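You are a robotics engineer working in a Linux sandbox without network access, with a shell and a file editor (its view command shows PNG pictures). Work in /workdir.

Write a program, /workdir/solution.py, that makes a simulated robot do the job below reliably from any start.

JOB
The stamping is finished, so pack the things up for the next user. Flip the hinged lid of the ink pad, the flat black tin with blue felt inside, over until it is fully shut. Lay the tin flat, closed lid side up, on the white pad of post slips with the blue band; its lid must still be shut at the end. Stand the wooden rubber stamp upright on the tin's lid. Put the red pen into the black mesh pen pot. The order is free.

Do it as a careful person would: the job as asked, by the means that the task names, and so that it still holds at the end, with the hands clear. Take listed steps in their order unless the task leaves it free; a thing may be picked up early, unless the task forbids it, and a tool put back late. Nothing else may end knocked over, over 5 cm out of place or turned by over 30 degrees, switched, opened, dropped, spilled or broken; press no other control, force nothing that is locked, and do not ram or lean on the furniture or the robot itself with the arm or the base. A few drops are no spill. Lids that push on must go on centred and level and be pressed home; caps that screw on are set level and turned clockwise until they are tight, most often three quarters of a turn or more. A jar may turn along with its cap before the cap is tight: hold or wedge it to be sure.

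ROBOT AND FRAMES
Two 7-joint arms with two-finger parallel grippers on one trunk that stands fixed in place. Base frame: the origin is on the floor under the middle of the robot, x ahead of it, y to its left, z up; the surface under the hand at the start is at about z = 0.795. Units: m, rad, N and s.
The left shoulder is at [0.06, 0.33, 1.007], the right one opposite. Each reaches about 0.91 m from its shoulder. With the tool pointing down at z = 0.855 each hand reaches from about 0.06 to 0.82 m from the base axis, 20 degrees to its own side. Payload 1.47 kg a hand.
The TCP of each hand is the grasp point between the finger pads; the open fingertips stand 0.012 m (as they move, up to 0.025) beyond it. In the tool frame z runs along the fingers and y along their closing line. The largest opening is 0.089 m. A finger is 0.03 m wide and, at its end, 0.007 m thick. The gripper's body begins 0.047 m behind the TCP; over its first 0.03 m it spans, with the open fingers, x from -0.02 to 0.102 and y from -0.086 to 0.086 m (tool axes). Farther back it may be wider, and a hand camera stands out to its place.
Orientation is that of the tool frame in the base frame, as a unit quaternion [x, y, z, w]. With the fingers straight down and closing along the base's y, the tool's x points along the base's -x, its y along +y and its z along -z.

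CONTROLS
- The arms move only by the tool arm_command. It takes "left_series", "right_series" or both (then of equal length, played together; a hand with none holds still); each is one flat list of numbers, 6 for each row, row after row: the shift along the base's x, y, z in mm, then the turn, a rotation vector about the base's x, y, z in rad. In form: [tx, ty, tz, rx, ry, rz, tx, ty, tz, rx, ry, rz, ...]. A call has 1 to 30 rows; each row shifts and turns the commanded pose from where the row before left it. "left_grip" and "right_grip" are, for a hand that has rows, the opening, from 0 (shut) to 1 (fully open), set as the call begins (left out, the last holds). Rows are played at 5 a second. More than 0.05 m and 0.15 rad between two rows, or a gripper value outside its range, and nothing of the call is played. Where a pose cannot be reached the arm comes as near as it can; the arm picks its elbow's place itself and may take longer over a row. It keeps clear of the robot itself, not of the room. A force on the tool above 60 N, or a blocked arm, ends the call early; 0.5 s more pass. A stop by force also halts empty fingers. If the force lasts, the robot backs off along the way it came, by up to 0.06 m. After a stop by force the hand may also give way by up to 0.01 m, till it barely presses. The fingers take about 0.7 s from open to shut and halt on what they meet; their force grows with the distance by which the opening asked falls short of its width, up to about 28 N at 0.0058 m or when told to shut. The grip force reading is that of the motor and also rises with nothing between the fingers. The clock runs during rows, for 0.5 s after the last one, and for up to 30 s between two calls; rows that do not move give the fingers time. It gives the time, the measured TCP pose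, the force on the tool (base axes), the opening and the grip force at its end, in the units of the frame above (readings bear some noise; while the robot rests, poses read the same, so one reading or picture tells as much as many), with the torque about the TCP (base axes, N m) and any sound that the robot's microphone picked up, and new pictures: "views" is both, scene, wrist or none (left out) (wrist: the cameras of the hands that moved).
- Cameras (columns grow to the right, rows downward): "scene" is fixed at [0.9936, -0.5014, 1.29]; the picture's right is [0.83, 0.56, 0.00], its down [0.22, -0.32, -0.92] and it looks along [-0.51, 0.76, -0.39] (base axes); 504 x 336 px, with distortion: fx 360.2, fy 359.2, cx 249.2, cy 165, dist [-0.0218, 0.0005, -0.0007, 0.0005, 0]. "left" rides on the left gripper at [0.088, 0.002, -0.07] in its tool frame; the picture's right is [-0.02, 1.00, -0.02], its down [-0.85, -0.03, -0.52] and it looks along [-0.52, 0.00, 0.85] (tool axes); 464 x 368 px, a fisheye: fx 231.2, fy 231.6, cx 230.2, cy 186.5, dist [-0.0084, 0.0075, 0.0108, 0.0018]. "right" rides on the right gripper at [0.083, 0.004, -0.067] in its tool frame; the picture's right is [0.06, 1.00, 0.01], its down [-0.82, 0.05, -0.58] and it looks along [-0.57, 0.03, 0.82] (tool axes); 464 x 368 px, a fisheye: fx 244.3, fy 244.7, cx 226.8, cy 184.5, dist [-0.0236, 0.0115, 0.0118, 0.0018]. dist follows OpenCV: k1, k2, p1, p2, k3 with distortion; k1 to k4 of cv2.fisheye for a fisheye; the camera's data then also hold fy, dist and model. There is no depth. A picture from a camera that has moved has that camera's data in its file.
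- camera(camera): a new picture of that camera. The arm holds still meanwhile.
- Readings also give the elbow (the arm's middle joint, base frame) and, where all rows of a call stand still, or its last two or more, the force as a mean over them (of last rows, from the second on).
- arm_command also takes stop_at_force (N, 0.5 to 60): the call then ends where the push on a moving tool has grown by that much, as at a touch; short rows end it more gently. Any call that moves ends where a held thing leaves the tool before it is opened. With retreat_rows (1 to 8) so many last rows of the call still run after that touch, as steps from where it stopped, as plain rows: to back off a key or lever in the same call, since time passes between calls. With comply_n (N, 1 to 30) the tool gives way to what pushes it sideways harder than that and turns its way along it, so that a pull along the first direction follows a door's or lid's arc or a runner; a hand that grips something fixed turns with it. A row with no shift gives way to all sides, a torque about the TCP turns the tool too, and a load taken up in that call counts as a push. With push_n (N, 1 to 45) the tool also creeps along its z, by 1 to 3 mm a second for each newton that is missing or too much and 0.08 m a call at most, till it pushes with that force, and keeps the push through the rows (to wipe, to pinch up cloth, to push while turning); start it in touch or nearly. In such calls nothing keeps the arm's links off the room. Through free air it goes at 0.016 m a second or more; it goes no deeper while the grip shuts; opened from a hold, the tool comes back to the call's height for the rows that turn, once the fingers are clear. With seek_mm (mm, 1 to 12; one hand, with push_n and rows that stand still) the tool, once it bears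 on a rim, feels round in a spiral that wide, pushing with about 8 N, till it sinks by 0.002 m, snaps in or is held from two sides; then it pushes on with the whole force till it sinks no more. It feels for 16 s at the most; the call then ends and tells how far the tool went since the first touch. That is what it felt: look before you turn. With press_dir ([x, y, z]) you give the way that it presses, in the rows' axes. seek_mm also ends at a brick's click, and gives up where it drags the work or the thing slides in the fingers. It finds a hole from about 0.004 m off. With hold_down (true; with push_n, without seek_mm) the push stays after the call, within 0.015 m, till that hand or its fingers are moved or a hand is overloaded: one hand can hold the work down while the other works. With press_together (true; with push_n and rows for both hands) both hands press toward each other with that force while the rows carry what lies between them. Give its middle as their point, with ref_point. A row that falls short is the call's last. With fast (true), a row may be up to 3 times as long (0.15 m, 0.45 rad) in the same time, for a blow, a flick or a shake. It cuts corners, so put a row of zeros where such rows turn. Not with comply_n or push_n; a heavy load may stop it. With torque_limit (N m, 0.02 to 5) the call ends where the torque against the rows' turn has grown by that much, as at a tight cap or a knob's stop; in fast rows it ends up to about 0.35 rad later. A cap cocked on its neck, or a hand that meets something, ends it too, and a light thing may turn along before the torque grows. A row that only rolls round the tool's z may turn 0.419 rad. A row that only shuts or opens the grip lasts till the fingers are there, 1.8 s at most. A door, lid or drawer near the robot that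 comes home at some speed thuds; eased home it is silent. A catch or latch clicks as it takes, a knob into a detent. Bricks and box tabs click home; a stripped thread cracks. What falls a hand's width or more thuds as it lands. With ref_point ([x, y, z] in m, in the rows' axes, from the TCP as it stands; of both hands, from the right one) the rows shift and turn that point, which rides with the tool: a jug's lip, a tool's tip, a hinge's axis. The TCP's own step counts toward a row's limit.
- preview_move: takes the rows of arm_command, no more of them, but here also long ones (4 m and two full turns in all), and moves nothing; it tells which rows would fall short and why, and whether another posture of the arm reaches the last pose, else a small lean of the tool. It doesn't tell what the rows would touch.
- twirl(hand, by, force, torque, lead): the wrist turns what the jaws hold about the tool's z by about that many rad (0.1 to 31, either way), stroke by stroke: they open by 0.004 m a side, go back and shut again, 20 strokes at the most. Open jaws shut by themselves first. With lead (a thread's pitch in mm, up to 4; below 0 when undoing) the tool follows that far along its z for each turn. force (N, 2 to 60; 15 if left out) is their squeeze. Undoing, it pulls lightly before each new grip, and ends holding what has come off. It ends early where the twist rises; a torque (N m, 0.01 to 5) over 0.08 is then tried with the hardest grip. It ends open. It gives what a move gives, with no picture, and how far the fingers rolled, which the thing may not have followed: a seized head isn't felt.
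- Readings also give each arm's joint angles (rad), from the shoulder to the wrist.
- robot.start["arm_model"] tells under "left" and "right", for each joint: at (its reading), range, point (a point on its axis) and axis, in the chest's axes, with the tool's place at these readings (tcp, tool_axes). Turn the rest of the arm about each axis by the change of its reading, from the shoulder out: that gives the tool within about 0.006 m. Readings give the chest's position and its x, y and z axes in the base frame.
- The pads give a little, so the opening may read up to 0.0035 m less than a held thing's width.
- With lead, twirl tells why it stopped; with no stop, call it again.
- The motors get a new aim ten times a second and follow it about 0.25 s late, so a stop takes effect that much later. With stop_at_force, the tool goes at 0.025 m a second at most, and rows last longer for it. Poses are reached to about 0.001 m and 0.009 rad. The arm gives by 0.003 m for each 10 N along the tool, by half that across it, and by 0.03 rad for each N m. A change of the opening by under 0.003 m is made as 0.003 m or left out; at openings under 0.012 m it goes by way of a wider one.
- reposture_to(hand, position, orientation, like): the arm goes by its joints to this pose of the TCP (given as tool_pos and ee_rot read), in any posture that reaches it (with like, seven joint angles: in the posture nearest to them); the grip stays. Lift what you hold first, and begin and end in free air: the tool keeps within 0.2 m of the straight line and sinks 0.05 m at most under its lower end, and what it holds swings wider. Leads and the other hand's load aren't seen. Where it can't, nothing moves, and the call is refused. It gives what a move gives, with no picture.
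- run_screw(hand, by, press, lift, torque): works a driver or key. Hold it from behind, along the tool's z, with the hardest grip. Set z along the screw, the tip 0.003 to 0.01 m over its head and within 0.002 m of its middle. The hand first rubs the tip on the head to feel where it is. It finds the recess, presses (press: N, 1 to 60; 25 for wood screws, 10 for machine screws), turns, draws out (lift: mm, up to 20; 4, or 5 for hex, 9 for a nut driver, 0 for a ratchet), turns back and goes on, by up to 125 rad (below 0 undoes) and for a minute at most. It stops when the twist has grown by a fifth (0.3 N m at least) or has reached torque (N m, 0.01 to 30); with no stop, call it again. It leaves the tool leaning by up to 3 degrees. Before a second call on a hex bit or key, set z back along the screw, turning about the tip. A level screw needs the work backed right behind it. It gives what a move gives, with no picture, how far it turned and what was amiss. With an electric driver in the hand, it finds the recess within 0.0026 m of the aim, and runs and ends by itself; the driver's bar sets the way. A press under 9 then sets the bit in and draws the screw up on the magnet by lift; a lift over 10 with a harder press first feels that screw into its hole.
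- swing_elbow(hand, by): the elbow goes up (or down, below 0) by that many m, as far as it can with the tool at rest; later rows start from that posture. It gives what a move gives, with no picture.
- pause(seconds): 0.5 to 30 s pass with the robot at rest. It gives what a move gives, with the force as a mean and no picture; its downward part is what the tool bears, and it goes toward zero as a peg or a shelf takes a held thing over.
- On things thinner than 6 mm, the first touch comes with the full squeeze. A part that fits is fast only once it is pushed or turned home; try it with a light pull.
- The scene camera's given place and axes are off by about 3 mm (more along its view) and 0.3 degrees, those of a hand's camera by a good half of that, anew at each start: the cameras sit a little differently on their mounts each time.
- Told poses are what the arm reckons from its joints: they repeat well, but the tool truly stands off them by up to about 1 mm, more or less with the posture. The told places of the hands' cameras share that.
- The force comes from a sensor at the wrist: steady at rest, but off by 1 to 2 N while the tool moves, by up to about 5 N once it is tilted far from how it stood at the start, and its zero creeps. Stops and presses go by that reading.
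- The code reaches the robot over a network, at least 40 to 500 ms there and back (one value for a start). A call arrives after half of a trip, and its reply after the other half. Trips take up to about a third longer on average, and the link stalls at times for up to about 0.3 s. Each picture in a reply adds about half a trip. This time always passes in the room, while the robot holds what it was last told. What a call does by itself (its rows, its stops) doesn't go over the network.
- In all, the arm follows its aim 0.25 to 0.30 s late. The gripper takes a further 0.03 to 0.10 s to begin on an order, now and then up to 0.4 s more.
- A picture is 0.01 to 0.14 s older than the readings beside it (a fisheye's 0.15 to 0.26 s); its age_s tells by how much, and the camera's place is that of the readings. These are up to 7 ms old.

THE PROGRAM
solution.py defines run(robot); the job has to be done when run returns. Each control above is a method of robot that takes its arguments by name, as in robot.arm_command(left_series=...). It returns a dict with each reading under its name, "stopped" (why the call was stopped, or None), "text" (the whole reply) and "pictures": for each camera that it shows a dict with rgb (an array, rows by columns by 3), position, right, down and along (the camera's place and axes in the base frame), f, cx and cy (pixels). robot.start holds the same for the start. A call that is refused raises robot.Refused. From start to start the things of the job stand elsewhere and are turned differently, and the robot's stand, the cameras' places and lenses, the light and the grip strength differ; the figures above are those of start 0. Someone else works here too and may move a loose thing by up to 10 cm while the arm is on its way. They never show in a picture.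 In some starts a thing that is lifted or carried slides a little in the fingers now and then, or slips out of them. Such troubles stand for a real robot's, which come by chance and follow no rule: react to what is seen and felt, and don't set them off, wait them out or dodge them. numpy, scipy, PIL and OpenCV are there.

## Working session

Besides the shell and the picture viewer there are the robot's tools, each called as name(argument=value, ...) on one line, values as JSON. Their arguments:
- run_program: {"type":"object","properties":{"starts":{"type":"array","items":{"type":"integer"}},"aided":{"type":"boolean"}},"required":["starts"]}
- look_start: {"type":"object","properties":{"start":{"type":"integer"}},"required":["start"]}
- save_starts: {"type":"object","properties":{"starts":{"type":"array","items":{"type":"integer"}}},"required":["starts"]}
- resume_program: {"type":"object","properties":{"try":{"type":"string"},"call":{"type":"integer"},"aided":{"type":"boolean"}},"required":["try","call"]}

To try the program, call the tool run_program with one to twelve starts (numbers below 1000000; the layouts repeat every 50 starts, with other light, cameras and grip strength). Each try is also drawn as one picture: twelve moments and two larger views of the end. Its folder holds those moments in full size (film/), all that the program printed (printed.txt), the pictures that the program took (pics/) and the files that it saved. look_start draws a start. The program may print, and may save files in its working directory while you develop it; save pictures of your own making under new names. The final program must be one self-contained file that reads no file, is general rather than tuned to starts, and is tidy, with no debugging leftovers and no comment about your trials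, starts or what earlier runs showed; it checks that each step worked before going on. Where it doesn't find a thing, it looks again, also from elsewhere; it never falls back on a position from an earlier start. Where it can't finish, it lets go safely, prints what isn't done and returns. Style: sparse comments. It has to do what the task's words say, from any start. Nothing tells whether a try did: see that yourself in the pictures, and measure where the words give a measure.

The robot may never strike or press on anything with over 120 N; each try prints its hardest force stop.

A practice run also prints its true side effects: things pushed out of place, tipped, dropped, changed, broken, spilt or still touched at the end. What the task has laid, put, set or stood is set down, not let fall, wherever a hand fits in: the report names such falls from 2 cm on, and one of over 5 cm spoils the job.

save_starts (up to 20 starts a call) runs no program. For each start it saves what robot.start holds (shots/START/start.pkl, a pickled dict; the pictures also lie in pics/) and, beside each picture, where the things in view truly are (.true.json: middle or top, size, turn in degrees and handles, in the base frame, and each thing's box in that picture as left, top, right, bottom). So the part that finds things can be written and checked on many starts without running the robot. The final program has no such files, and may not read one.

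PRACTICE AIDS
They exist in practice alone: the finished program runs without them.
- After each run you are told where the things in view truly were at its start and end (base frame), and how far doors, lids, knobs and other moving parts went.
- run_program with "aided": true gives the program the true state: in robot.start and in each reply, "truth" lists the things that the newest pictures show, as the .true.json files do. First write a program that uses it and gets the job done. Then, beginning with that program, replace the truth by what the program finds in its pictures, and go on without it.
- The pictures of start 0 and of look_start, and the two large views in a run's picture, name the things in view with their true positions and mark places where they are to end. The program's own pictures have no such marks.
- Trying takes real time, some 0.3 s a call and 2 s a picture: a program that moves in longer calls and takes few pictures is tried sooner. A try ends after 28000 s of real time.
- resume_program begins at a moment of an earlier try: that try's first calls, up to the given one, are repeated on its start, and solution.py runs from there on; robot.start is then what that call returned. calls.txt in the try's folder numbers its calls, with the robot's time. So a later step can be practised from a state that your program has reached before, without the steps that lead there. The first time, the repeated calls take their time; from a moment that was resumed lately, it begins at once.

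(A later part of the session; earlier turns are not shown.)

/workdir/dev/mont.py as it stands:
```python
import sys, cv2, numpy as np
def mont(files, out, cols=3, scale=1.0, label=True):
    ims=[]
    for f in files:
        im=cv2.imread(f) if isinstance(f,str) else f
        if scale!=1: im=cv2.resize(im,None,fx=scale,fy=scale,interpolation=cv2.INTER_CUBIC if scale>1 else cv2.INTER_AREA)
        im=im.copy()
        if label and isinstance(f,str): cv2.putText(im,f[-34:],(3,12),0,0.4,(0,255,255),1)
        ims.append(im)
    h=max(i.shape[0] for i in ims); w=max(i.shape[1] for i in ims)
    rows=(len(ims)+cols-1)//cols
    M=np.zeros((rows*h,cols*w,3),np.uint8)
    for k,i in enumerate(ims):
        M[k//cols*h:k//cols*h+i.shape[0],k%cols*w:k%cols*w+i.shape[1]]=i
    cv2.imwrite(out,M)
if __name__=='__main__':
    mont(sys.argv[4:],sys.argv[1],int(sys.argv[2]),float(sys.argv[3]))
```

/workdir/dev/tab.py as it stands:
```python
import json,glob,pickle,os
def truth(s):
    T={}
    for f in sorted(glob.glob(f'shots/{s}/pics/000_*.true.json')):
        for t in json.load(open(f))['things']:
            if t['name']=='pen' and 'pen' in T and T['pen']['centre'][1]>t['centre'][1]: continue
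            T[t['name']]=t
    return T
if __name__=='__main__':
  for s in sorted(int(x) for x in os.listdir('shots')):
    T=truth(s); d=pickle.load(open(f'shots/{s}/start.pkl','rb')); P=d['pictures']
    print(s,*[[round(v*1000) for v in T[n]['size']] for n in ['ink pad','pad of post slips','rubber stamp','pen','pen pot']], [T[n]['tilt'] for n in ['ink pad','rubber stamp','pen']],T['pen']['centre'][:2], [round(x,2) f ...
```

```bash
cd /workdir && cat dev/p7_job.py
```

```text
# Places (ahead, to the left) from which the right and the left hand look over the desk.
LOOKOUTS = [((0.52, -0.30), (0.52, 0.22)), ((0.42, -0.55), (0.60, 0.00)),
            ((0.62, -0.10), (0.45, 0.42)), ((0.35, -0.25), (0.33, 0.15))]
STEPS = {
    "lid": "shutting the ink pad's lid",
    "tin": "laying the ink pad on the post slips",
    "pen": "putting the pen into the pot",
    "stamp": "standing the stamp on the ink pad",
}
DESTINATION = {"tin": "pad", "stamp": "tin", "pen": "pot"}
MOST_FAILURES = 8
DEGENERATE_GEOMETRY = ValueError, IndexError, cv2.error


def lid_push(tin, yaw, pitch):
    """Tool poses that bring shut fingers from behind the open lid down along its arc."""
    frame = tool_frame(tin.yaw + yaw, pitch)
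    poses = []
    for angle, gap in [(tin.lid, 0.022)] + [(angle, 0.0) for angle in np.linspace(tin.lid, 0.35, 8)]:
        lid = replace(tin, lid=angle)
        normal = unit(lid.on_lid(UP) - lid.on_lid([0, 0, 0]))
        thickness = np.abs(normal @ frame[:, :2]) @ [FINGER_HALF_WIDTH, FINGER_THICKNESS]
        poses.append((lid.on_lid([0, -0.3, 1]) + normal * (gap + thickness) - frame[:, 2] * fingertip(0), frame))
    return poses


def drag_points(thing):
    if thing.kind == "stamp":
        return [np.r_[thing.at(UP * 0.17)[:2], thing.top]]
    return thing.at([[along, 0, 1] for along in ((0.0, -0.4, 0.37) if thing.kind == "pen" else (0.0, -0.2, 0.2))])


class Job:
    def __init__(self, robot):
        self.rig = Rig(robot)
        self.first_views = self.rig.views(min(hand.position[2] for hand in self.rig.hands) - 0.33)
        self.desk = Desk(desk_height(self.first_views), [hand.chain.shoulder for hand in self.rig.hands])
        self.things = self.desk.things
        self.planner = Planner(self.rig, self.desk)
        self.missing = list(USUAL_SIZE)
        self.failures = dict.fromkeys([*STEPS, None], 0)
        self.latched, self.jolted, self.catch_force = False, False, 0.0
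        self.set_down, self.as_taken = set(), None

    def look(self, hand, scene=False):
        return self.rig.look([hand], self.desk.height, scene)

    def travel(self, hand, position, frame, opening=None):
        """Goes to a pose, feeling its way over the last stretch if that leads close to anything unknown."""
        poses = self.planner.route(hand, position, frame)
        trespass = self.desk.trespass(place_spheres(hand_spheres(FULL_OPENING), *stacked(poses)))
        clear = len(np.trim_zeros(trespass < -0.015, "b"))
        with self.trying(hand, position, frame):
            hand.move(poses[:clear], opening)
            hand.move(poses[clear:], opening, stop_at_force=12)

    @contextmanager
    def trying(self, hand, position, frame):
        """Makes later plans shun a pose that the hand fails to get to."""
        try:
            yield
        except Slip:
            raise
        except Setback:
            self.planner.balked[hand].append((position, frame))
            raise

    def make_way(self, hand):
        """Parks the other hand."""
        other = self.rig.other(hand)
        position, frame, _ = self.planner.parking(other)
        if np.linalg.norm(other.position - position) > 0.02:
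            self.travel(other, position, frame, FULL_OPENING)

    def overview(self, places):
        """Pictures of the desk from both hands and the scene camera."""
        turns = list(zip(self.rig.hands, places))
        for hand, place in sorted(turns, key=lambda turn: turn[0].outward * (turn[0].position[1] - turn[1][1])):
            position = np.r_[place, self.desk.height + 0.33]
            frame = tool_frame(hand.chain.bearing(position) / 2, 0.5)
            if self.desk.room is not None:
                hand.play(self.planner.route(hand, position, frame), FULL_OPENING)
            astray = np.linalg.norm(hand.position - position) > 0.01 or abs(hand.reading("joint angles")[2]) > 0.3
            if astray and hand.position[2] > self.desk.height + 0.18:
                with suppress(Setback):
                    hand.reposture(position, frame)
        return self.rig.look(self.rig.hands, self.desk.height, scene=True)

    def survey(self):
        """Finds every thing anew, looking from further places while one is in doubt."""
        scores = dict.fromkeys(USUAL_SIZE, 0.0)
        first = max(self.failures.values()) // 2 % len(LOOKOUTS)
        for places in LOOKOUTS[first:] + LOOKOUTS[:first]:
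            views = self.overview(places)
            if not self.things:
                self.desk.height = desk_height(views + self.first_views)
            self.desk.survey(views, scores)
            self.desk.chart(views)
            if min(scores.values()) >= SURE:
                break
        self.missing = [kind for kind, score in scores.items() if score < LIKELY]

    def fingertip_choice(self, points, kind=None):
        """The hand and pose that best set shut fingertips on one of the points."""
        choices = []
        for hand in self.rig.hands:
            angles = list(product(points, ALL_ROUND[::2], (0.0, 0.3, 0.55, 0.8, 1.05)))
            poses = [tip_pose(point, hand.chain.bearing(point) + yaw, pitch, 0.0) for point, yaw, pitch in angles]
            costs = self.planner.strain(hand, poses, 0.0, fingers_on=kind) + [3 * each[2] for each in angles]
            costs += np.linalg.norm(hand.position - points[0])
            choices.append((costs.min(), hand, poses[costs.argmin()]))
        cost, hand, pose = min(choices, key=lambda choice: choice[0])
        if cost == np.inf:
            raise Stuck(f"no hand can set its fingertips on the {kind or 'desk'}")
        return hand, *pose

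    def feel_desk(self):
        """Takes the desk's exact height by a light touch on a bare spot."""
        self.desk.set_height(np.median([thing.bottom for thing in self.things.values()]), 0.004)
        spots = self.desk.free_spots(0.05 - 0.005 * self.failures[None])
        if not len(spots):
            raise Setback("no bare spot of the desk is in sight")
        nearest = np.argsort(np.linalg.norm(spots - self.things.get("tin", usual("tin")).middle, axis=1))
        hand, position, frame = self.fingertip_choice(spots[nearest[:36:3]])
        self.make_way(hand)
        self.travel(hand, position + UP * 0.05, frame, 0.0)
        with self.trying(hand, position, frame):
            above = hand.touch(position, 0.016)
            hand.rise(0.06)
            if above is None or above > 0.012:
                raise Setback("the desk wasn't felt where it was seen")
        self.desk.set_height(self.desk.height + above, 0.001)

    def tip_lid_over(self):
        angles = list(product(ALL_ROUND[::2], (0.0, 0.3, 0.55, 0.8)))
        for _ in range(5):
            paths = [lid_push(self.things["tin"], *each) for each in angles]
            costs = np.array([self.planner.strain(hand, [path[0] for path in paths], 0.0)
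                              + self.planner.strain(hand, [path[-1] for path in paths], 0.0, ["tin"])
                              + [pitch + 0.4 * abs(np.sin(yaw)) for yaw, pitch in angles]
                              + np.linalg.norm(hand.position - self.things["tin"].middle) for hand in self.rig.hands])
            if costs.min() == np.inf:
                raise Stuck("no hand can get behind the lid")
            side, choice = np.unravel_index(costs.argmin(), costs.shape)
            hand = self.rig.hands[side]
            self.make_way(hand)
            self.travel(hand, paths[choice][0][0] + UP * 0.06, paths[choice][0][1], 0.0)
            moved = self.desk.follow("tin", self.look(hand, scene=True))
            if self.things["tin"].lid < 0.2:
                return
            if moved < 0.015:
                path = lid_push(self.things["tin"], *angles[choice])
                with self.trying(hand, *path[0]):
                    hand.move(hand.line(path[0][0] + UP * 0.03, path[0][1]))
                    blocked = hand.feel(path[0][0], 4.0, 0.005) or hand.play(subdivided(path, 0.005), stop_at_force=12)
                    hand.rise(0.06)
                    if blocked:
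                        raise Setback("the fingers met something firm at the lid")
                return
        raise Setback("the tin doesn't stay where it was seen")

    def lay_fingers_on(self, kind, points_of):
        """Sets shut fingertips lightly on one of a thing's points; gives the hand and how much higher they rest."""
        for _ in range(5):
            hand, position, frame = self.fingertip_choice(points_of(self.things[kind]), kind)
            self.make_way(hand)
            self.travel(hand, position + UP * 0.09, frame, 0.0)
            moved = self.desk.follow(kind, self.look(hand))
            if self.things[kind].lid > 0.2:
                raise Setback("the lid is still up")
            if moved < 0.006:
                hand.rise(-0.06)
                above = hand.touch(position, 0.008)
                if above is None or above > 0.02:
                    raise Setback(f"the {kind} wasn't felt where it was seen")
                return hand, above
        raise Setback(f"the {kind} doesn't stay where it was seen")

    def shut_lid(self):
        if self.things["tin"].lid > 0.2:
            self.rig.heard = ""
            self.tip_lid_over()
            self.things["tin"].lid = 0.0
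        hand, ajar = self.lay_fingers_on("tin", lambda tin: tin.at([[0, -0.3, 1]]))
        shut_height = hand.position[2] - ajar
        for force in (8, 16, 28, 46):
            hand.press(force)
            if "click" in self.rig.heard and force >= self.catch_force:
                self.catch_force = force
                break
        self.latched = "click" in self.rig.heard or hand.position[2] < shut_height + 0.003
        hand.rise(0.07)
        if not self.latched:
            raise Setback("the lid didn't catch")

    def drag(self, kind):
        """Slides a thing out of a tight or far place under the fingertips."""
        shift = self.planner.way_out(self.things[kind])
        if shift is None or self.things[kind].top > self.things[kind].bottom + 0.04:
            raise Setback(f"the {kind} can't be slid to a better place")
        hand, _ = self.lay_fingers_on(kind, drag_points)
        hand.rise(-0.003)
        hand.play(hand.line(hand.position + shift, step=0.005), stop_at_force=15)
        hand.rise(0.07)

    def goals(self, thing):
        base = self.things[DESTINATION[thing.kind]]
        return goals_in(thing, base) if thing.kind == "pen" else goals_on(thing, base)

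    def reach_for(self, kind, plan_for):
        """Brings an open hand just above a thing, following it if it is moved; gives the plan."""
        for _ in range(6):
            plan = plan_for(self.things[kind])
            if plan.cost == np.inf:
                raise Stuck(f"no hand can take the {kind} to its place")
            hand, grasp = plan.hand, plan.grasp
            self.make_way(hand)
            position, frame = tool_pose(grasp.load, self.things[kind])
            depth = self.things[kind].top - tip_height(position, frame, grasp.opening)
            self.travel(hand, position + UP * (depth + 0.075), frame, grasp.opening)
            if self.desk.follow(kind, self.look(hand)) > 0.02:
                continue
            position, frame = tool_pose(grasp.load, self.things[kind])
            hand.move(hand.line(position + UP * (depth + 0.015), frame))
            if self.desk.follow(kind, self.look(hand)) < 0.01:
                return plan
            hand.rise(0.05)
        raise Setback(f"the {kind} doesn't stay where it was seen")

    def take(self, plan):
        hand, grasp, kind = plan.hand, plan.grasp, plan.goal.kind
        thing = self.things[kind]
        position, frame = grasp.lowest_pose(thing)
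        with self.trying(hand, position, frame):
            hand.move(hand.line(np.r_[position[:2], hand.position[2]], frame))
            if grasp.floor is None:
                blocked = hand.feel(position, 4.0, 0.005)
            else:
                above = hand.touch(position, 0.005)
                blocked = above is not None and grasp.floor + above > grasp.limit
                swing = max(tool_pose(grasp.load, thing)[0][2] - position[2], TIP_GAP)
                hand.rise(swing + 0.003 * (above is None), step=0.004)
            if blocked:
                raise Setback(f"the fingers came down on something at the {kind}")
            hand.grip(0.0)
            hand.grip(None)
            if not -0.003 - 0.07 * thing.size[1] < hand.opening - thing.size[1] < 0.007:
                raise Setback(f"the fingers shut to {hand.opening * 1000:.0f} mm, which isn't the {kind}")
        self.set_down.discard(kind)
        hand.load = seen_from(self.things.pop(kind), hand.position, hand.frame)
        self.as_taken = thing, hand.load
        hand.rise(0.03, step=0.01)

    def check_load(self, hand, views):
        """Sees how the load lies in the fingers; tells whether it has slid."""
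        load = fit_load(hand.load, [view.seen_from(*hand.measured()) for view in views])
        if load.score < SURE or moved_by(load, hand.load) < 0.004:
            return False
        hand.load = replace(load, size=hand.load.size)
        return True

    def hover(self, hand, goal):
        position, frame = tool_pose(hand.load, goal)
        if goal.kind != "pen" or goal.upright:
            return position + UP * 0.04, frame
        tip = min(goal.at([[-0.5, 0, 0.5], [0.5, 0, 0.5]]), key=lambda end: end[2])
        return position + self.things["pot"].at(UP) + UP * 0.025 - tip, frame

    def carry(self, hand, goal):
        """Brings the load above its destination, allowing for whatever has moved meanwhile; gives the goal."""
        base, stepped_back = DESTINATION[goal.kind], False
        for _ in range(8):
            self.travel(hand, *self.hover(hand, goal))
            views = self.look(hand, scene=True)
            slid = self.check_load(hand, views)
            views = [view.without([hand.held()]) for view in views]
            found = self.desk.find(base, views)
            still_there = moved_by(found, self.things[base]) < 0.012 if found.score >= SURE else stepped_back
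            if still_there and not slid:
                return goal
            if not still_there:
                own = next(view for view in views if view.fisheye)
                self.travel(hand, *self.planner.vantage(hand, own, self.things[base]))
                moved = self.desk.follow(base, [view.without([hand.held()]) for view in self.look(hand, scene=True)])
                if stepped_back and moved < 0.006 and not slid:
                    self.travel(hand, *self.hover(hand, goal))
                    return goal
                stepped_back = True
            goal = self.planner.goal_for_load(hand, self.goals(hand.held()))
            if goal is None:
                raise Setback(f"the {base} is out of this hand's reach")
        raise Setback(f"the {base} doesn't stay where it was seen")

    def put_down(self, hand, goal):
        """Lowers the load till it is borne, and lets go if that happens at the height of its destination."""
        above = hand.touch(tool_pose(hand.load, goal)[0], 0.014)
        lowest, highest = {"tin": (-0.006, 0.012), "stamp": (-0.01, 0.012), "pen": (-0.014, 0.025)}[goal.kind]
        if above is None or not lowest < above < highest:
            hand.rise(0.04)
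            raise Setback(f"the {goal.kind} didn't come to rest where it should")
        self.let_go(hand, goal)
        self.set_down.add(goal.kind)
        if goal.kind == "tin" and self.jolted:
            self.latched = self.jolted = False

    def put_aside(self, hand, goal):
        self.travel(hand, *self.hover(hand, goal))
        self.lower_and_let_go(hand, goal)

    def lower_and_let_go(self, hand, goal):
        for depth in (0.0, 0.025, 0.05):
            if hand.touch(tool_pose(hand.load, goal)[0] - UP * depth, 0.013) is not None:
                break
        self.let_go(hand, goal)

    def let_go(self, hand, thing):
        self.things[thing.kind], hand.load = thing, None
        hand.grip(release_opening(thing))
        hand.rise(0.03, step=0.006)
        hand.rise(0.06)

    def move_thing(self, kind, plan_for):
        plan = self.reach_for(kind, plan_for)
        self.take(plan)
        if plan.final:
            self.put_down(plan.hand, self.carry(plan.hand, plan.goal))
        else:
            self.put_aside(plan.hand, plan.goal)

    def make_room(self, kind):
        """Clears the stamp or the pen away from a thing or its destination, or else slides the thing itself."""
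        ends = [self.things[each] for each in (kind, DESTINATION[kind]) if each in self.things]
        for blocker, near in (("pen", 0.025), ("stamp", 0.08)):
            if blocker not in [kind, *self.missing] and not (blocker == "pen" and self.desk.pen_in_pot()):
                if min(end.distance(self.things[blocker].skin()).min() for end in ends) < near:
                    self.move_thing(blocker, lambda thing: self.planner.aside(thing, thing.middle))
                    return
        self.drag(kind)

    def attempt(self, step):
        try:
            if step == "lid":
                self.shut_lid()
            elif self.failures[step] % 4 == 3 and self.planner.clearance(self.things[step]) < 0.03:
                self.failures[step] += 1
                self.make_room(step)
            else:
                self.move_thing(step, lambda thing: self.planner.transfer(thing, self.goals(thing)))
        except Stuck as stuck:
            print(f"Making room: {stuck}.")
            self.failures[step] += 1
            self.make_room("tin" if step == "lid" else step)

    def free_hands(self):
        """After a setback: sets down what is still held, opens the fingers and draws them up."""
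        for hand in self.rig.hands:
            if hand.load is not None and hand.empty():
                thing, hand.load = hand.held(), None
                self.things[thing.kind] = thing.resting(thing.middle, rot(UP * thing.yaw), self.desk.height)
                self.jolted |= thing.kind == "tin"
            if hand.load is not None:
                goal = self.planner.goal_for_load(hand, self.planner.stopovers(self.as_taken[0], hand.chain.shoulder))
                if goal is None:
                    goal, hand.load = self.as_taken
                self.put_aside(hand, goal)
            elif hand.position[2] < self.desk.height + 0.1:
                hand.grip(min(hand.opening + 0.02, FULL_OPENING))
                hand.rise(0.07)

    def undone(self):
        """The steps that the last survey doesn't show as done."""
        tin, pad, stamp, pen, pot = (None if kind in self.missing else self.things.get(kind) for kind in USUAL_SIZE)
        if tin and tin.lid > 0.2:
            self.latched = False
        done = {
            "lid": tin and self.latched,
            "tin": tin and pad and pad.covers(tin.middle, -0.025) and "tin" in self.set_down,
            "pen": pen and pot and self.desk.pen_in_pot(),
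            "stamp": stamp and tin and stamp.upright and tin.covers(stamp.middle, -0.018) and "stamp" in self.set_down,
        }
        return [step for step in STEPS if not done[step]]

    def next_step(self):
        undone = self.undone()
        waits_for = {"tin": {"lid"}, "stamp": {"lid", "tin"}}
        needs = {"lid": {"tin"}, **{kind: {kind, base} for kind, base in DESTINATION.items()}}
        ready = [step for step in undone if self.failures[step] < MOST_FAILURES
                 and not needs[step] & set(self.missing) and not waits_for.get(step, set()) & set(undone)]
        return min(ready, key=lambda step: self.failures[step] // 2, default=None)

    def work(self):
        for _ in range(40):
            step = None
            try:
                self.free_hands()
                self.survey()
                if self.desk.height_error > 0.002 and self.things and self.failures[None] < 4:
                    self.feel_desk()
                step = self.next_step()
                if step is None:
                    return
                self.attempt(step)
            except (Setback, *DEGENERATE_GEOMETRY) as setback:
                print(f"Setback: {setback}.")
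                self.failures[step] += 1
                if self.failures[None] >= MOST_FAILURES:
                    return

    def withdraw(self):
        """Leaves nothing in the hands, and the hands clear of the desk."""
        for hand in self.rig.hands:
            with suppress(Setback):
                if hand.load is not None:
                    thing = hand.held()
                    self.lower_and_let_go(hand, thing.resting(thing.middle, thing.frame, self.desk.height))
            with suppress(Setback):
                if hand.position[2] < self.desk.height + 0.2:
                    hand.load = None
                    hand.grip(min(hand.opening + 0.02, FULL_OPENING))
                    hand.rise(self.desk.height + 0.22 - hand.position[2])


def run(robot):
    job = Job(robot)
    try:
        job.work()
    finally:
        job.withdraw()
    for step in job.undone():
        print(f"Not done: {STEPS[step]}.")
```

```bash
cd /workdir && cat dev/lg.sh; grep -n -A6 '^\[2[3-7] ' runs/016_start129/log.txt | cut -c1-900 | head -40
```

```text
# lg.sh run from to [grep]
awk -v a=$2 -v b=$3 '{n=substr($1,2)+0; if(n>=a&&n<=b)print}' /workdir/runs/$1/log.txt | grep -E "${4:-.}" | sed 's/stopped in row//; s/the force on the tool changed by as much as/F/; s/heard: None//; s/  */ /g' | cut -c1-${W:-170}
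18:[23 60.2]    stop: stopped in row 7 (right hand): the force on the tool changed by as much as  heard: None [[0.5872, -0.4049, 0.7312]]
19:[24 63.3]    stop: stopped in row 12 (right hand): the force on the tool changed by as much as heard: None [[0.5894, -0.4053, 0.7307]]
20:[25 66.7]    stop: stopped in row 14 (right hand): the force on the tool passed its limit at 7 heard: click [[0.595, -0.4071, 0.7278]]
21-[29 75.7]  find stamp sc 0.91 at [ 0.524 -0.044  0.726] yaw -152 tilt 0 size [56.9 28.6 72.4] ERR [1. 1. 1.] yaw 0 tilt 0 0.1s
22-[29 75.7]  find tin sc 0.95 at [ 0.6   -0.384  0.696] yaw -5 tilt 0 size [101.1  65.8  13.2] lid 0 ERR [-0.  2. -0.] yaw -0 tilt 0 0.1s
23-[29 75.7]  find pad sc 0.87 at [0.684 0.072 0.694] yaw 28 tilt 0 size [137.1  96.6   8.4] ERR [1. 0. 1.] yaw -0 tilt 0 0.1s
24-[29 75.7]  find pot sc 0.92 at [0.48  0.138 0.735] yaw -5 tilt 0 size [81.1 81.1 92. ] ERR [ 0.  1. -2.] yaw -25 tilt 0 0.1s
25-[29 75.7]  find pen sc 0.92 at [0.663 0.24  0.694] yaw 102 tilt 0 size [132.2   9.8   9.7] ERR [-1. -1.  0.] yaw 1 tilt 0 0.1s
26-[29 75.7] STEP tin missing []
```

```bash
cd /workdir && cat dev/lib.py | head -60; cat dev/dbg.py | head -80; sed -n 18,30p runs/016_start129/calls.txt | cut -c1-300
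```

```text
import sys,pickle,time,os,glob
sys.path.insert(0,'/workdir/dev')
for _f in sorted(glob.glob('/workdir/dev/p[0-9]_*.py')): exec(compile(open(_f).read(),_f,'exec'))
np.set_printoptions(precision=4,suppress=True,linewidth=200)
from mont import mont
from tab import truth
NAMES={'ink pad':'tin','pad of post slips':'pad','rubber stamp':'stamp','pen':'pen','pen pot':'pot'}
def true_things(T):
    if isinstance(T,list):
        D={}
        for t in T:
            if t['name']=='pen' and 'pen' in D and D['pen']['centre'][1]>t['centre'][1]: continue
            D[t['name']]=t
        T=D
    out={}
    for n,k in NAMES.items():
        if n in T:
            t=T[n]; us=np.array(USUAL_SIZE[k]); big=us.argmax(); size=us*t['size'][big]/us[big]
            out[k]=Thing(k,np.r_[t['centre'][:2],t['foot_top_z'][0]],rot(UP*np.radians(t['yaw'])),size,np.radians(T['ink pad lid']['now']) if k=='tin' and 'ink pad lid' in T else 0)
            out[k].tilt=t['tilt']; out[k].centre=np.array(t['centre'])
    return out
def spheres_of(r,start):
    out=[]
    for s in ('left','right'):
        p=np.array([r[s+'_tool_pos']]); R=Rotation.from_quat([r[s+'_ee_rot']]).as_matrix(); w=r[s+'_gripper_width']
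        out.append(place_spheres(hand_spheres(w),p,R)[0])
        out.append(arm_spheres(Chain(start,s).forward(np.array([r[s+'_joint angles']]))[2])[0])
    return np.vstack(out)
def draw(v,things,S=2,col=(0,255,0),im=None,mask=True):
    if im is None:
        im=np.clip(v.image[...,2::-1]*140,0,255).astype(np.uint8).copy()
        if mask: im[v.image[...,3]<0.5,2]=120
        im=cv2.resize(im,None,fx=S,fy=S,interpolation=cv2.INTER_CUBIC)
    for t in things:
        if t is None: continue
        for c,P in t.parts():
            h=cv2.convexHull(v.flatten(P,t.middle).astype(np.float32),returnPoints=False)[:,0]
            Q=np.vstack([np.linspace(P[a],P[b],6) for a,b in zip(h,np.roll(h,-1))])
            px=(v.project(Q)+0.5)*S-0.5
            cv2.polylines(im,[(np.clip(px,-5000,5000)*8).astype(np.int32)],True,col,1,cv2.LINE_AA,3)
    return im
def crop(v,im,t,S,size=300,r=None):
    c=(v.project(t.middle[None])[0]+0.5)*S; r=(r or max(t.size)*0.8)/v.pixel_size(t.middle)*S
    M=np.array([[size/2/r,0,size/2-c[0]*size/2/r],[0,size/2/r,size/2-c[1]*size/2/r]])
    return cv2.warpAffine(im,M,(size,size),flags=cv2.INTER_AREA if r>size/2 else cv2.INTER_LINEAR)
class FakeRobot:
    class Refused(Exception): pass
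    def __init__(s,start): s.start=start
def load_run(d):
    if not os.path.isdir(d): d=glob.glob(f'/workdir/runs/{d}')[-1]
    return pickle.load(open(d+'/rec.pkl','rb'))
def views_of(start,e,height=None):
    r=e['reply']; sp=spheres_of(r,start)
    loads=[placed(Thing(**l),np.array(r[s+'_tool_pos']),Rotation.from_quat(r[s+'_ee_rot']).as_matrix()) for s,l in e['loads'].items()]
    return [View(p,sp,height or e['height']).without(loads) for p in r['pictures'].values()]
def state_at(start,rec,i):
    rig=Rig(FakeRobot(start)); e=rec[i]; rig.readings=e['reply']
    for h in rig.hands: h.position,h.frame=h.measured()
    desk=Desk(e['height'],[h.chain.shoulder for h in rig.hands]); desk.things={k:Thing(**t) for k,t in rec[1]['things'].items()}
    desk.chart(views_of(start,rec[0],e['height']))


# ---- development instrumentation ----
import pickle, time, builtins, traceback
np.set_printoptions(precision=3, suppress=True, linewidth=200)
_LOG = open("log.txt", "w"); _REC = []; _S = {"truth": {}, "rig": None, "n": 0}
_NAMES = {'ink pad': 'tin', 'pad of post slips': 'pad', 'rubber stamp': 'stamp', 'pen': 'pen', 'pen pot': 'pot', 'ink pad lid': 'lid'}
def _log(*a):
    builtins.print(f"[{_S['n']} {_S['rig'].readings.get('clock') if _S['rig'] else 0}]", *a, file=_LOG, flush=True)
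def print(*a):
    _log(*a); builtins.print(f"[{_S['n']}]", *[str(x)[:110] for x in a])
def _wrap(cls, name, after):
    f = getattr(cls, name)
    def g(self, *a, **k):
        t = time.process_time(); r = f(self, *a, **k); after(self, r, time.process_time() - t, *a, **k); return r
    setattr(cls, name, g)
def _call(self, r, dt, control, **k):
    _S["rig"] = self; _S["n"] += 1
    pens = [t for t in r.get("truth") or [] if t["name"] == "pen"]
    if r.get("pictures"):
        _S["truth"] = {_NAMES[t["name"]]: t for t in r.get("truth") or [] if t["name"] in _NAMES}
        if pens: _S["truth"]["pen"] = max(pens, key=lambda t: t["centre"][1])
        job = _S["job"]
        _REC.append(dict(n=_S["n"], reply=dict(r), things={k: vars(t).copy() for k, t in job.things.items()}, height=job.desk.height,
                         loads={h.side: vars(h.load).copy() for h in self.hands if h.load is not None}, stack=[f.name for f in traceback.extract_stack()][5:]))
    if r.get("stopped") or r.get("heard"):
        _log("   stop:", str(r.get("stopped"))[:75], "heard:", r.get("heard"), [(r[h.side + "_tool_pos"]) for h in self.hands if h.side + "_series" in k])
def _desc(t):
    s = f"{t.kind} sc {t.score:.2f} at {t.middle} yaw {np.degrees(t.yaw):.0f} tilt {np.degrees(np.arccos(min(1, t.frame[2,2]))):.0f} size {(t.size*1000).round(1)}" + (f" lid {np.degrees(t.lid):.0f}" if t.kind == "tin" else "")
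    T = _S["truth"].get(t.kind)
    if T: s += f" ERR {((t.middle - T['centre'])*1000).round()} yaw {np.degrees(wrap(t.yaw - np.radians(T['yaw']), np.pi)):.0f} tilt {T['tilt']}"
    return s
def _plan(self, p, dt, *a, **k):
    if p.goal is None: return _log("plan none")
    g = tool_pose(p.grasp.load, self.desk.things[p.goal.kind]); e = tool_pose(p.grasp.load, p.goal)
    _log(f"plan {p.goal.kind} {p.hand.side} final={p.final} cost {p.cost:.2f} (grasp {p.grasp.cost:.2f}) pitch {np.arcsin(g[1][2,0]):.2f}->{np.arcsin(e[1][2,0]):.2f} roll {p.hand.chain.roll(*g):.2f}->{p.hand.chain.roll(*e):.2f} to {p.goal.middle} {dt:.1f}s")
_wrap(Rig, "call", _call)
_wrap(Desk, "find", lambda self, r, dt, *a, **k: _log(" find", _desc(r), f"{dt:.1f}s"))
_lp = leaning_pen
def leaning_pen(*a):
    r = _lp(*a); _log(" in pot", _desc(r)); return r
_wrap(Planner, "vantage", lambda self, r, dt, hand, *a, **k: _log("vantage", r[0] - hand.position, round(angle_between(r[1], hand.frame), 2), f"{dt:.1f}s"))
_wrap(Planner, "way_out", lambda self, r, dt, *a, **k: _log("way_out", r, f"{dt:.1f}s"))
_wrap(Desk, "set_height", lambda self, r, dt, *a, **k: _log("height", round(self.height, 4)))
_wrap(Planner, "transfer", _plan)
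_wrap(Hand, "touch", lambda self, r, dt, *a, **k: _log("touch", self.side, r if r is None else round(r * 1000, 1), "q", self.reading("joint angles")))
_wrap(Hand, "grip", lambda self, r, dt, *a, **k: _log("grip", self.side, a, self.opening))
_wrap(Job, "next_step", lambda self, r, dt, *a, **k: _log("STEP", r, "missing", self.missing))
if hasattr(Job, "check_load"): _wrap(Job, "check_load", lambda self, r, dt, hand, *a, **k: _log(" load", r, _desc(hand.held()), hand.opening))
_wrap(Job, "__init__", lambda self, r, dt, *a, **k: _S.update(job=self))
_run = run
def run(robot):
    t0 = time.time()
    try:
        _run(robot)
    finally:
        pickle.dump((dict(robot.start), _REC), open("rec.pkl", "wb"))
        _log("real", round(time.time() - t0), "cpu", round(time.process_time()))
18 51.7 s arm_command
19 53.7 s arm_command
20 55.4 s arm_command
21 56.6 s arm_command
22 58.1 s arm_command
23 60.2 s arm_command
24 63.3 s arm_command
25 66.7 s arm_command
26 68.2 s arm_command
27 71.2 s arm_command
28 74.7 s arm_command
29 75.7 s arm_command
30 80.3 s arm_command
```

```bash
cd /workdir && ls runs/016_start129; cat runs/016_start129/printed.txt | head; for d in runs/01[456]*; do echo -n "$d: "; grep -B4 -m1 'heard: click' $d/log.txt | grep -E 'stop|touch' | sed -E 's/.*touch (left|right) ([-0-9.]+).*/T\2/; s/.*stopped in row ([0-9]+).*(passed|changed).*heard: ([a-zA-Z]+) \[\[(.*)\]\]/\1\2:\4/; s/changed//' | tr '\n' '|' | cut -c1-200; echo; done
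```

```text
calls.txt
film
film.png
log.txt
pics
printed.txt
rec.pkl
solution.py
runs/014_start100: 8:0.5925, -0.0044, 0.8385|4:0.592, -0.0046, 0.8385|T3.5|8:0.5919, -0.0041, 0.8357|

runs/014_start101: 8:0.4681, -0.1618, 0.7619|

runs/014_start102: 9:0.5025, -0.5159, 0.8474|

runs/014_start103: 8:0.7683, -0.1665, 0.7714|5:0.7667, -0.1668, 0.7713|T3.9|9:0.7672, -0.1665, 0.7682|

runs/014_start104: 6:0.5129, -0.1692, 0.8239|4:0.5124, -0.1695, 0.824|T4.5|5:0.5129, -0.1695, 0.8225|10:0.5156, -0.1685, 0.8203|

runs/014_start105: 6:0.4511, -0.3403, 0.7699|4:0.4503, -0.3406, 0.7696|T3.9|6:0.4504, -0.3404, 0.7664|

runs/014_start107: 6:0.1859, -0.6077, 0.7404|5:0.186, -0.6091, 0.738|

runs/014_start108: 6:0.5528, -0.5306, 0.8177|3:0.5528, -0.5305, 0.8178|T5.0|8:0.5531, -0.5307, 0.8141|

runs/014_start109: 7:0.5221, -0.4606, 0.7571|4:0.5214, -0.4606, 0.7558|4:0.5214, -0.4603, 0.7557|T3.4|6:0.5227, -0.4606, 0.7539|

runs/014_start111: 9:0.5871, -0.0423, 0.7583|

runs/014_start112: 9:0.6446, 0.0157, 0.749|4:0.6436, 0.0156, 0.7475|4:0.6442, 0.0158, 0.7465|

runs/014_start113: T3.8|5:0.4943, -0.3204, 0.817|8:0.4944, -0.3204, 0.8167|11:0.4985, -0.3205, 0.8159|19:0.5063, -0.321, 0.8136|

runs/015_start106: 6:0.5897, -0.1488, 0.7233|

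runs/015_start110: 7:0.5149, -0.3609, 0.7629|4:0.5136, -0.3611, 0.761|

runs/015_start114: 5:0.4965, -0.3594, 0.7571|4:0.4964, -0.3594, 0.757|T4.5|6:0.4966, -0.3593, 0.7542|

runs/015_start115: 10:0.6215, -0.7474, 0.7701|

runs/015_start116: 7:0.698, -0.2916, 0.8352|4:0.6979, -0.2916, 0.8352|T4.8|7:0.6982, -0.2916, 0.835|11:0.6985, -0.2921, 0.8319|

runs/015_start117: 6:0.4377, -0.1968, 0.745|5:0.4381, -0.1965, 0.7419|

runs/015_start118: 6:0.6995, -0.3313, 0.7431|4:0.6992, -0.3313, 0.743|T4.3|7:0.6991, -0.3318, 0.7408|

runs/015_start119: 3:0.5573, -0.2321, 0.8346|T5.2|4:0.5572, -0.2319, 0.8345|8:0.5576, -0.2317, 0.833|13:0.5579, -0.2314, 0.8309|

runs/015_start120: 7:0.6596, -0.1684, 0.8253|4:0.6593, -0.1684, 0.825|T4.2|8:0.6601, -0.168, 0.8221|

runs/015_start121: 3:0.3994, -0.3626, 0.8153|T4.4|4:0.3996, -0.3625, 0.8151|7:0.3996, -0.3624, 0.8148|8:0.3991, -0.3625, 0.8117|

runs/015_start122: 8:0.3146, -0.5692, 0.8483|

runs/015_start123: 8:0.7937, -0.3615, 0.8379|4:0.7937, -0.3615, 0.8378|T3.8|8:0.7942, -0.3615, 0.8352|

runs/016_start122: 9:0.3155, -0.5696, 0.8485|

runs/016_start124: 8:0.7936, -0.0632, 0.7692|7:0.7932, -0.063, 0.7667|

runs/016_start125: 8:0.5181, -0.3594, 0.8138|

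runs/016_start126: 6:0.4039, -0.6648, 0.8408|4:0.4034, -0.6646, 0.8406|T3.0|7:0.4029, -0.6647, 0.8377|

runs/016_start127: 3:0.6032, -0.4281, 0.8274|T4.8|6:0.6048, -0.4284, 0.827|10:0.6073, -0.429, 0.8266|16:0.6146, -0.4308, 0.8239|

runs/016_start128: 7:0.5865, -0.3215, 0.7758|

runs/016_start129: T5.0|4:0.5872, -0.4052, 0.7314|7:0.5872, -0.4049, 0.7312|12:0.5894, -0.4053, 0.7307|14passed:0.595, -0.4071, 0.7278|

runs/016_start130: 8:0.5899, -0.2187, 0.7535|

runs/016_start131: 6:0.3994, -0.4278, 0.7682|3:0.3994, -0.4278, 0.768|T4.3|6:0.3991, -0.4274, 0.7649|

runs/016_start132: 6:0.5199, -0.1542, 0.7635|5:0.5194, -0.1544, 0.7603|

runs/016_start133: 7:0.6116, -0.122, 0.8077|4:0.6121, -0.1219, 0.8076|T4.1|7:0.6123, -0.1219, 0.8045|

runs/016_start134: 9:0.6363, -0.4323, 0.7537|
```

```bash
cd /workdir && sh dev/lg.sh 016_start125 36 44 'stop|Setback|grip|load'; sh dev/lg.sh 016_start133 41 45 'stop|Setback|grip|load'; sh dev/lg.sh 016_start133 61 65 'stop|Setback|grip|load'; grep -h -B1 'slipped' runs/01[456]*/log.txt | grep -v '^--' | cut -c1-130 | head -50
```

```text
[37 97.2] grip right (0.0,) 0.0748
[38 98.3] grip right (None,) 0.0748
[39 99.9] stop: 4 (right hand): the held thing left the tool; the commanded [[0.5044, -0.3426, 0.8257]]
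[39 99.9] Setback: the tin slipped out of the fingers.
[40 105.2] Setback: the tin slipped out of the fingers.
[41 106.5] grip right (0.02,) 0.02
[41 110.0] grip left (None,) 0.0744
[42 111.6] stop: 4 (left hand): the held thing left the tool; the commanded p [[0.6024, -0.1025, 0.8198]]
[42 111.6] Setback: the tin slipped out of the fingers.
[43 118.0] Setback: the tin slipped out of the fingers.
[44 119.5] grip left (0.02,) 0.02
[61 160.6] grip left (None,) 0.0744
[62 162.6] stop: 4 (left hand): the held thing left the tool; the commanded p [[0.6022, -0.1037, 0.8202]]
[62 162.6] Setback: the tin slipped out of the fingers.
[63 169.0] Setback: the tin slipped out of the fingers.
[64 170.3] grip left (0.02,) 0.02
[45 112.4]    stop: stopped in row 13 (right hand): the held thing left the tool; the commanded heard: None [[0.4371, -0.5992, 0.7
[45 112.4] Setback: the tin slipped out of the fingers.
[102 245.5]    stop: stopped in row 5 (right hand): the held thing left the tool; the commanded  heard: None [[0.551, -0.0975, 0.8
[102 245.5] Setback: the pen slipped out of the fingers.
[122 299.9]    stop: stopped in row 17 (right hand): the held thing left the tool; the commanded heard: None [[0.703, -0.2349, 0.8
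[122 299.9] Setback: the pen slipped out of the fingers.
[44 106.2]    stop: stopped in row 13 (right hand): the held thing left the tool; the commanded heard: None [[0.5566, -0.1778, 0.7
[44 106.2] Setback: the tin slipped out of the fingers.
[98 228.3]    stop: stopped in row 4 (left hand): the held thing left the tool; the commanded p heard: None [[0.6475, 0.3699, 0.77
[98 228.3] Setback: the pen slipped out of the fingers.
[117 267.2]    stop: stopped in row 11 (left hand): the held thing left the tool; the commanded  heard: None [[0.7362, 0.2234, 0.8
[117 267.2] Setback: the pen slipped out of the fingers.
[90 217.4]    stop: stopped in row 7 (left hand): the held thing left the tool; the commanded p heard: None [[0.5419, 0.1095, 0.83
[90 217.4] Setback: the stamp slipped out of the fingers.
[66 156.5]    stop: stopped in row 4 (left hand): the held thing left the tool; the commanded p heard: None [[0.5565, 0.2546, 0.77
[66 156.5] Setback: the pen slipped out of the fingers.
[40 94.1]    stop: stopped in row 8 (right hand): the held thing left the tool; the commanded  heard: None [[0.4716, -0.5211, 0.87
[40 94.1] Setback: the tin slipped out of the fingers.
[121 279.1]    stop: stopped in row 14 (right hand): the held thing left the tool; the commanded heard: None [[0.6804, -0.4, 0.938
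[121 279.1] Setback: the stamp slipped out of the fingers.
[70 156.5]    stop: stopped in row 4 (left hand): the held thing left the tool; the commanded p heard: None [[0.3734, 0.3284, 0.78
[70 156.5] Setback: the pen slipped out of the fingers.
[39 99.9]    stop: stopped in row 4 (right hand): the held thing left the tool; the commanded  heard: None [[0.5044, -0.3426, 0.82
[39 99.9] Setback: the tin slipped out of the fingers.
[40 105.2] Setback: the tin slipped out of the fingers.
[42 111.6]    stop: stopped in row 4 (left hand): the held thing left the tool; the commanded p heard: None [[0.6024, -0.1025, 0.8
[42 111.6] Setback: the tin slipped out of the fingers.
[43 118.0] Setback: the tin slipped out of the fingers.
[62 162.6]    stop: stopped in row 4 (left hand): the held thing left the tool; the commanded p heard: None [[0.6022, -0.1037, 0.8
[62 162.6] Setback: the tin slipped out of the fingers.
[63 169.0] Setback: the tin slipped out of the fingers.
```

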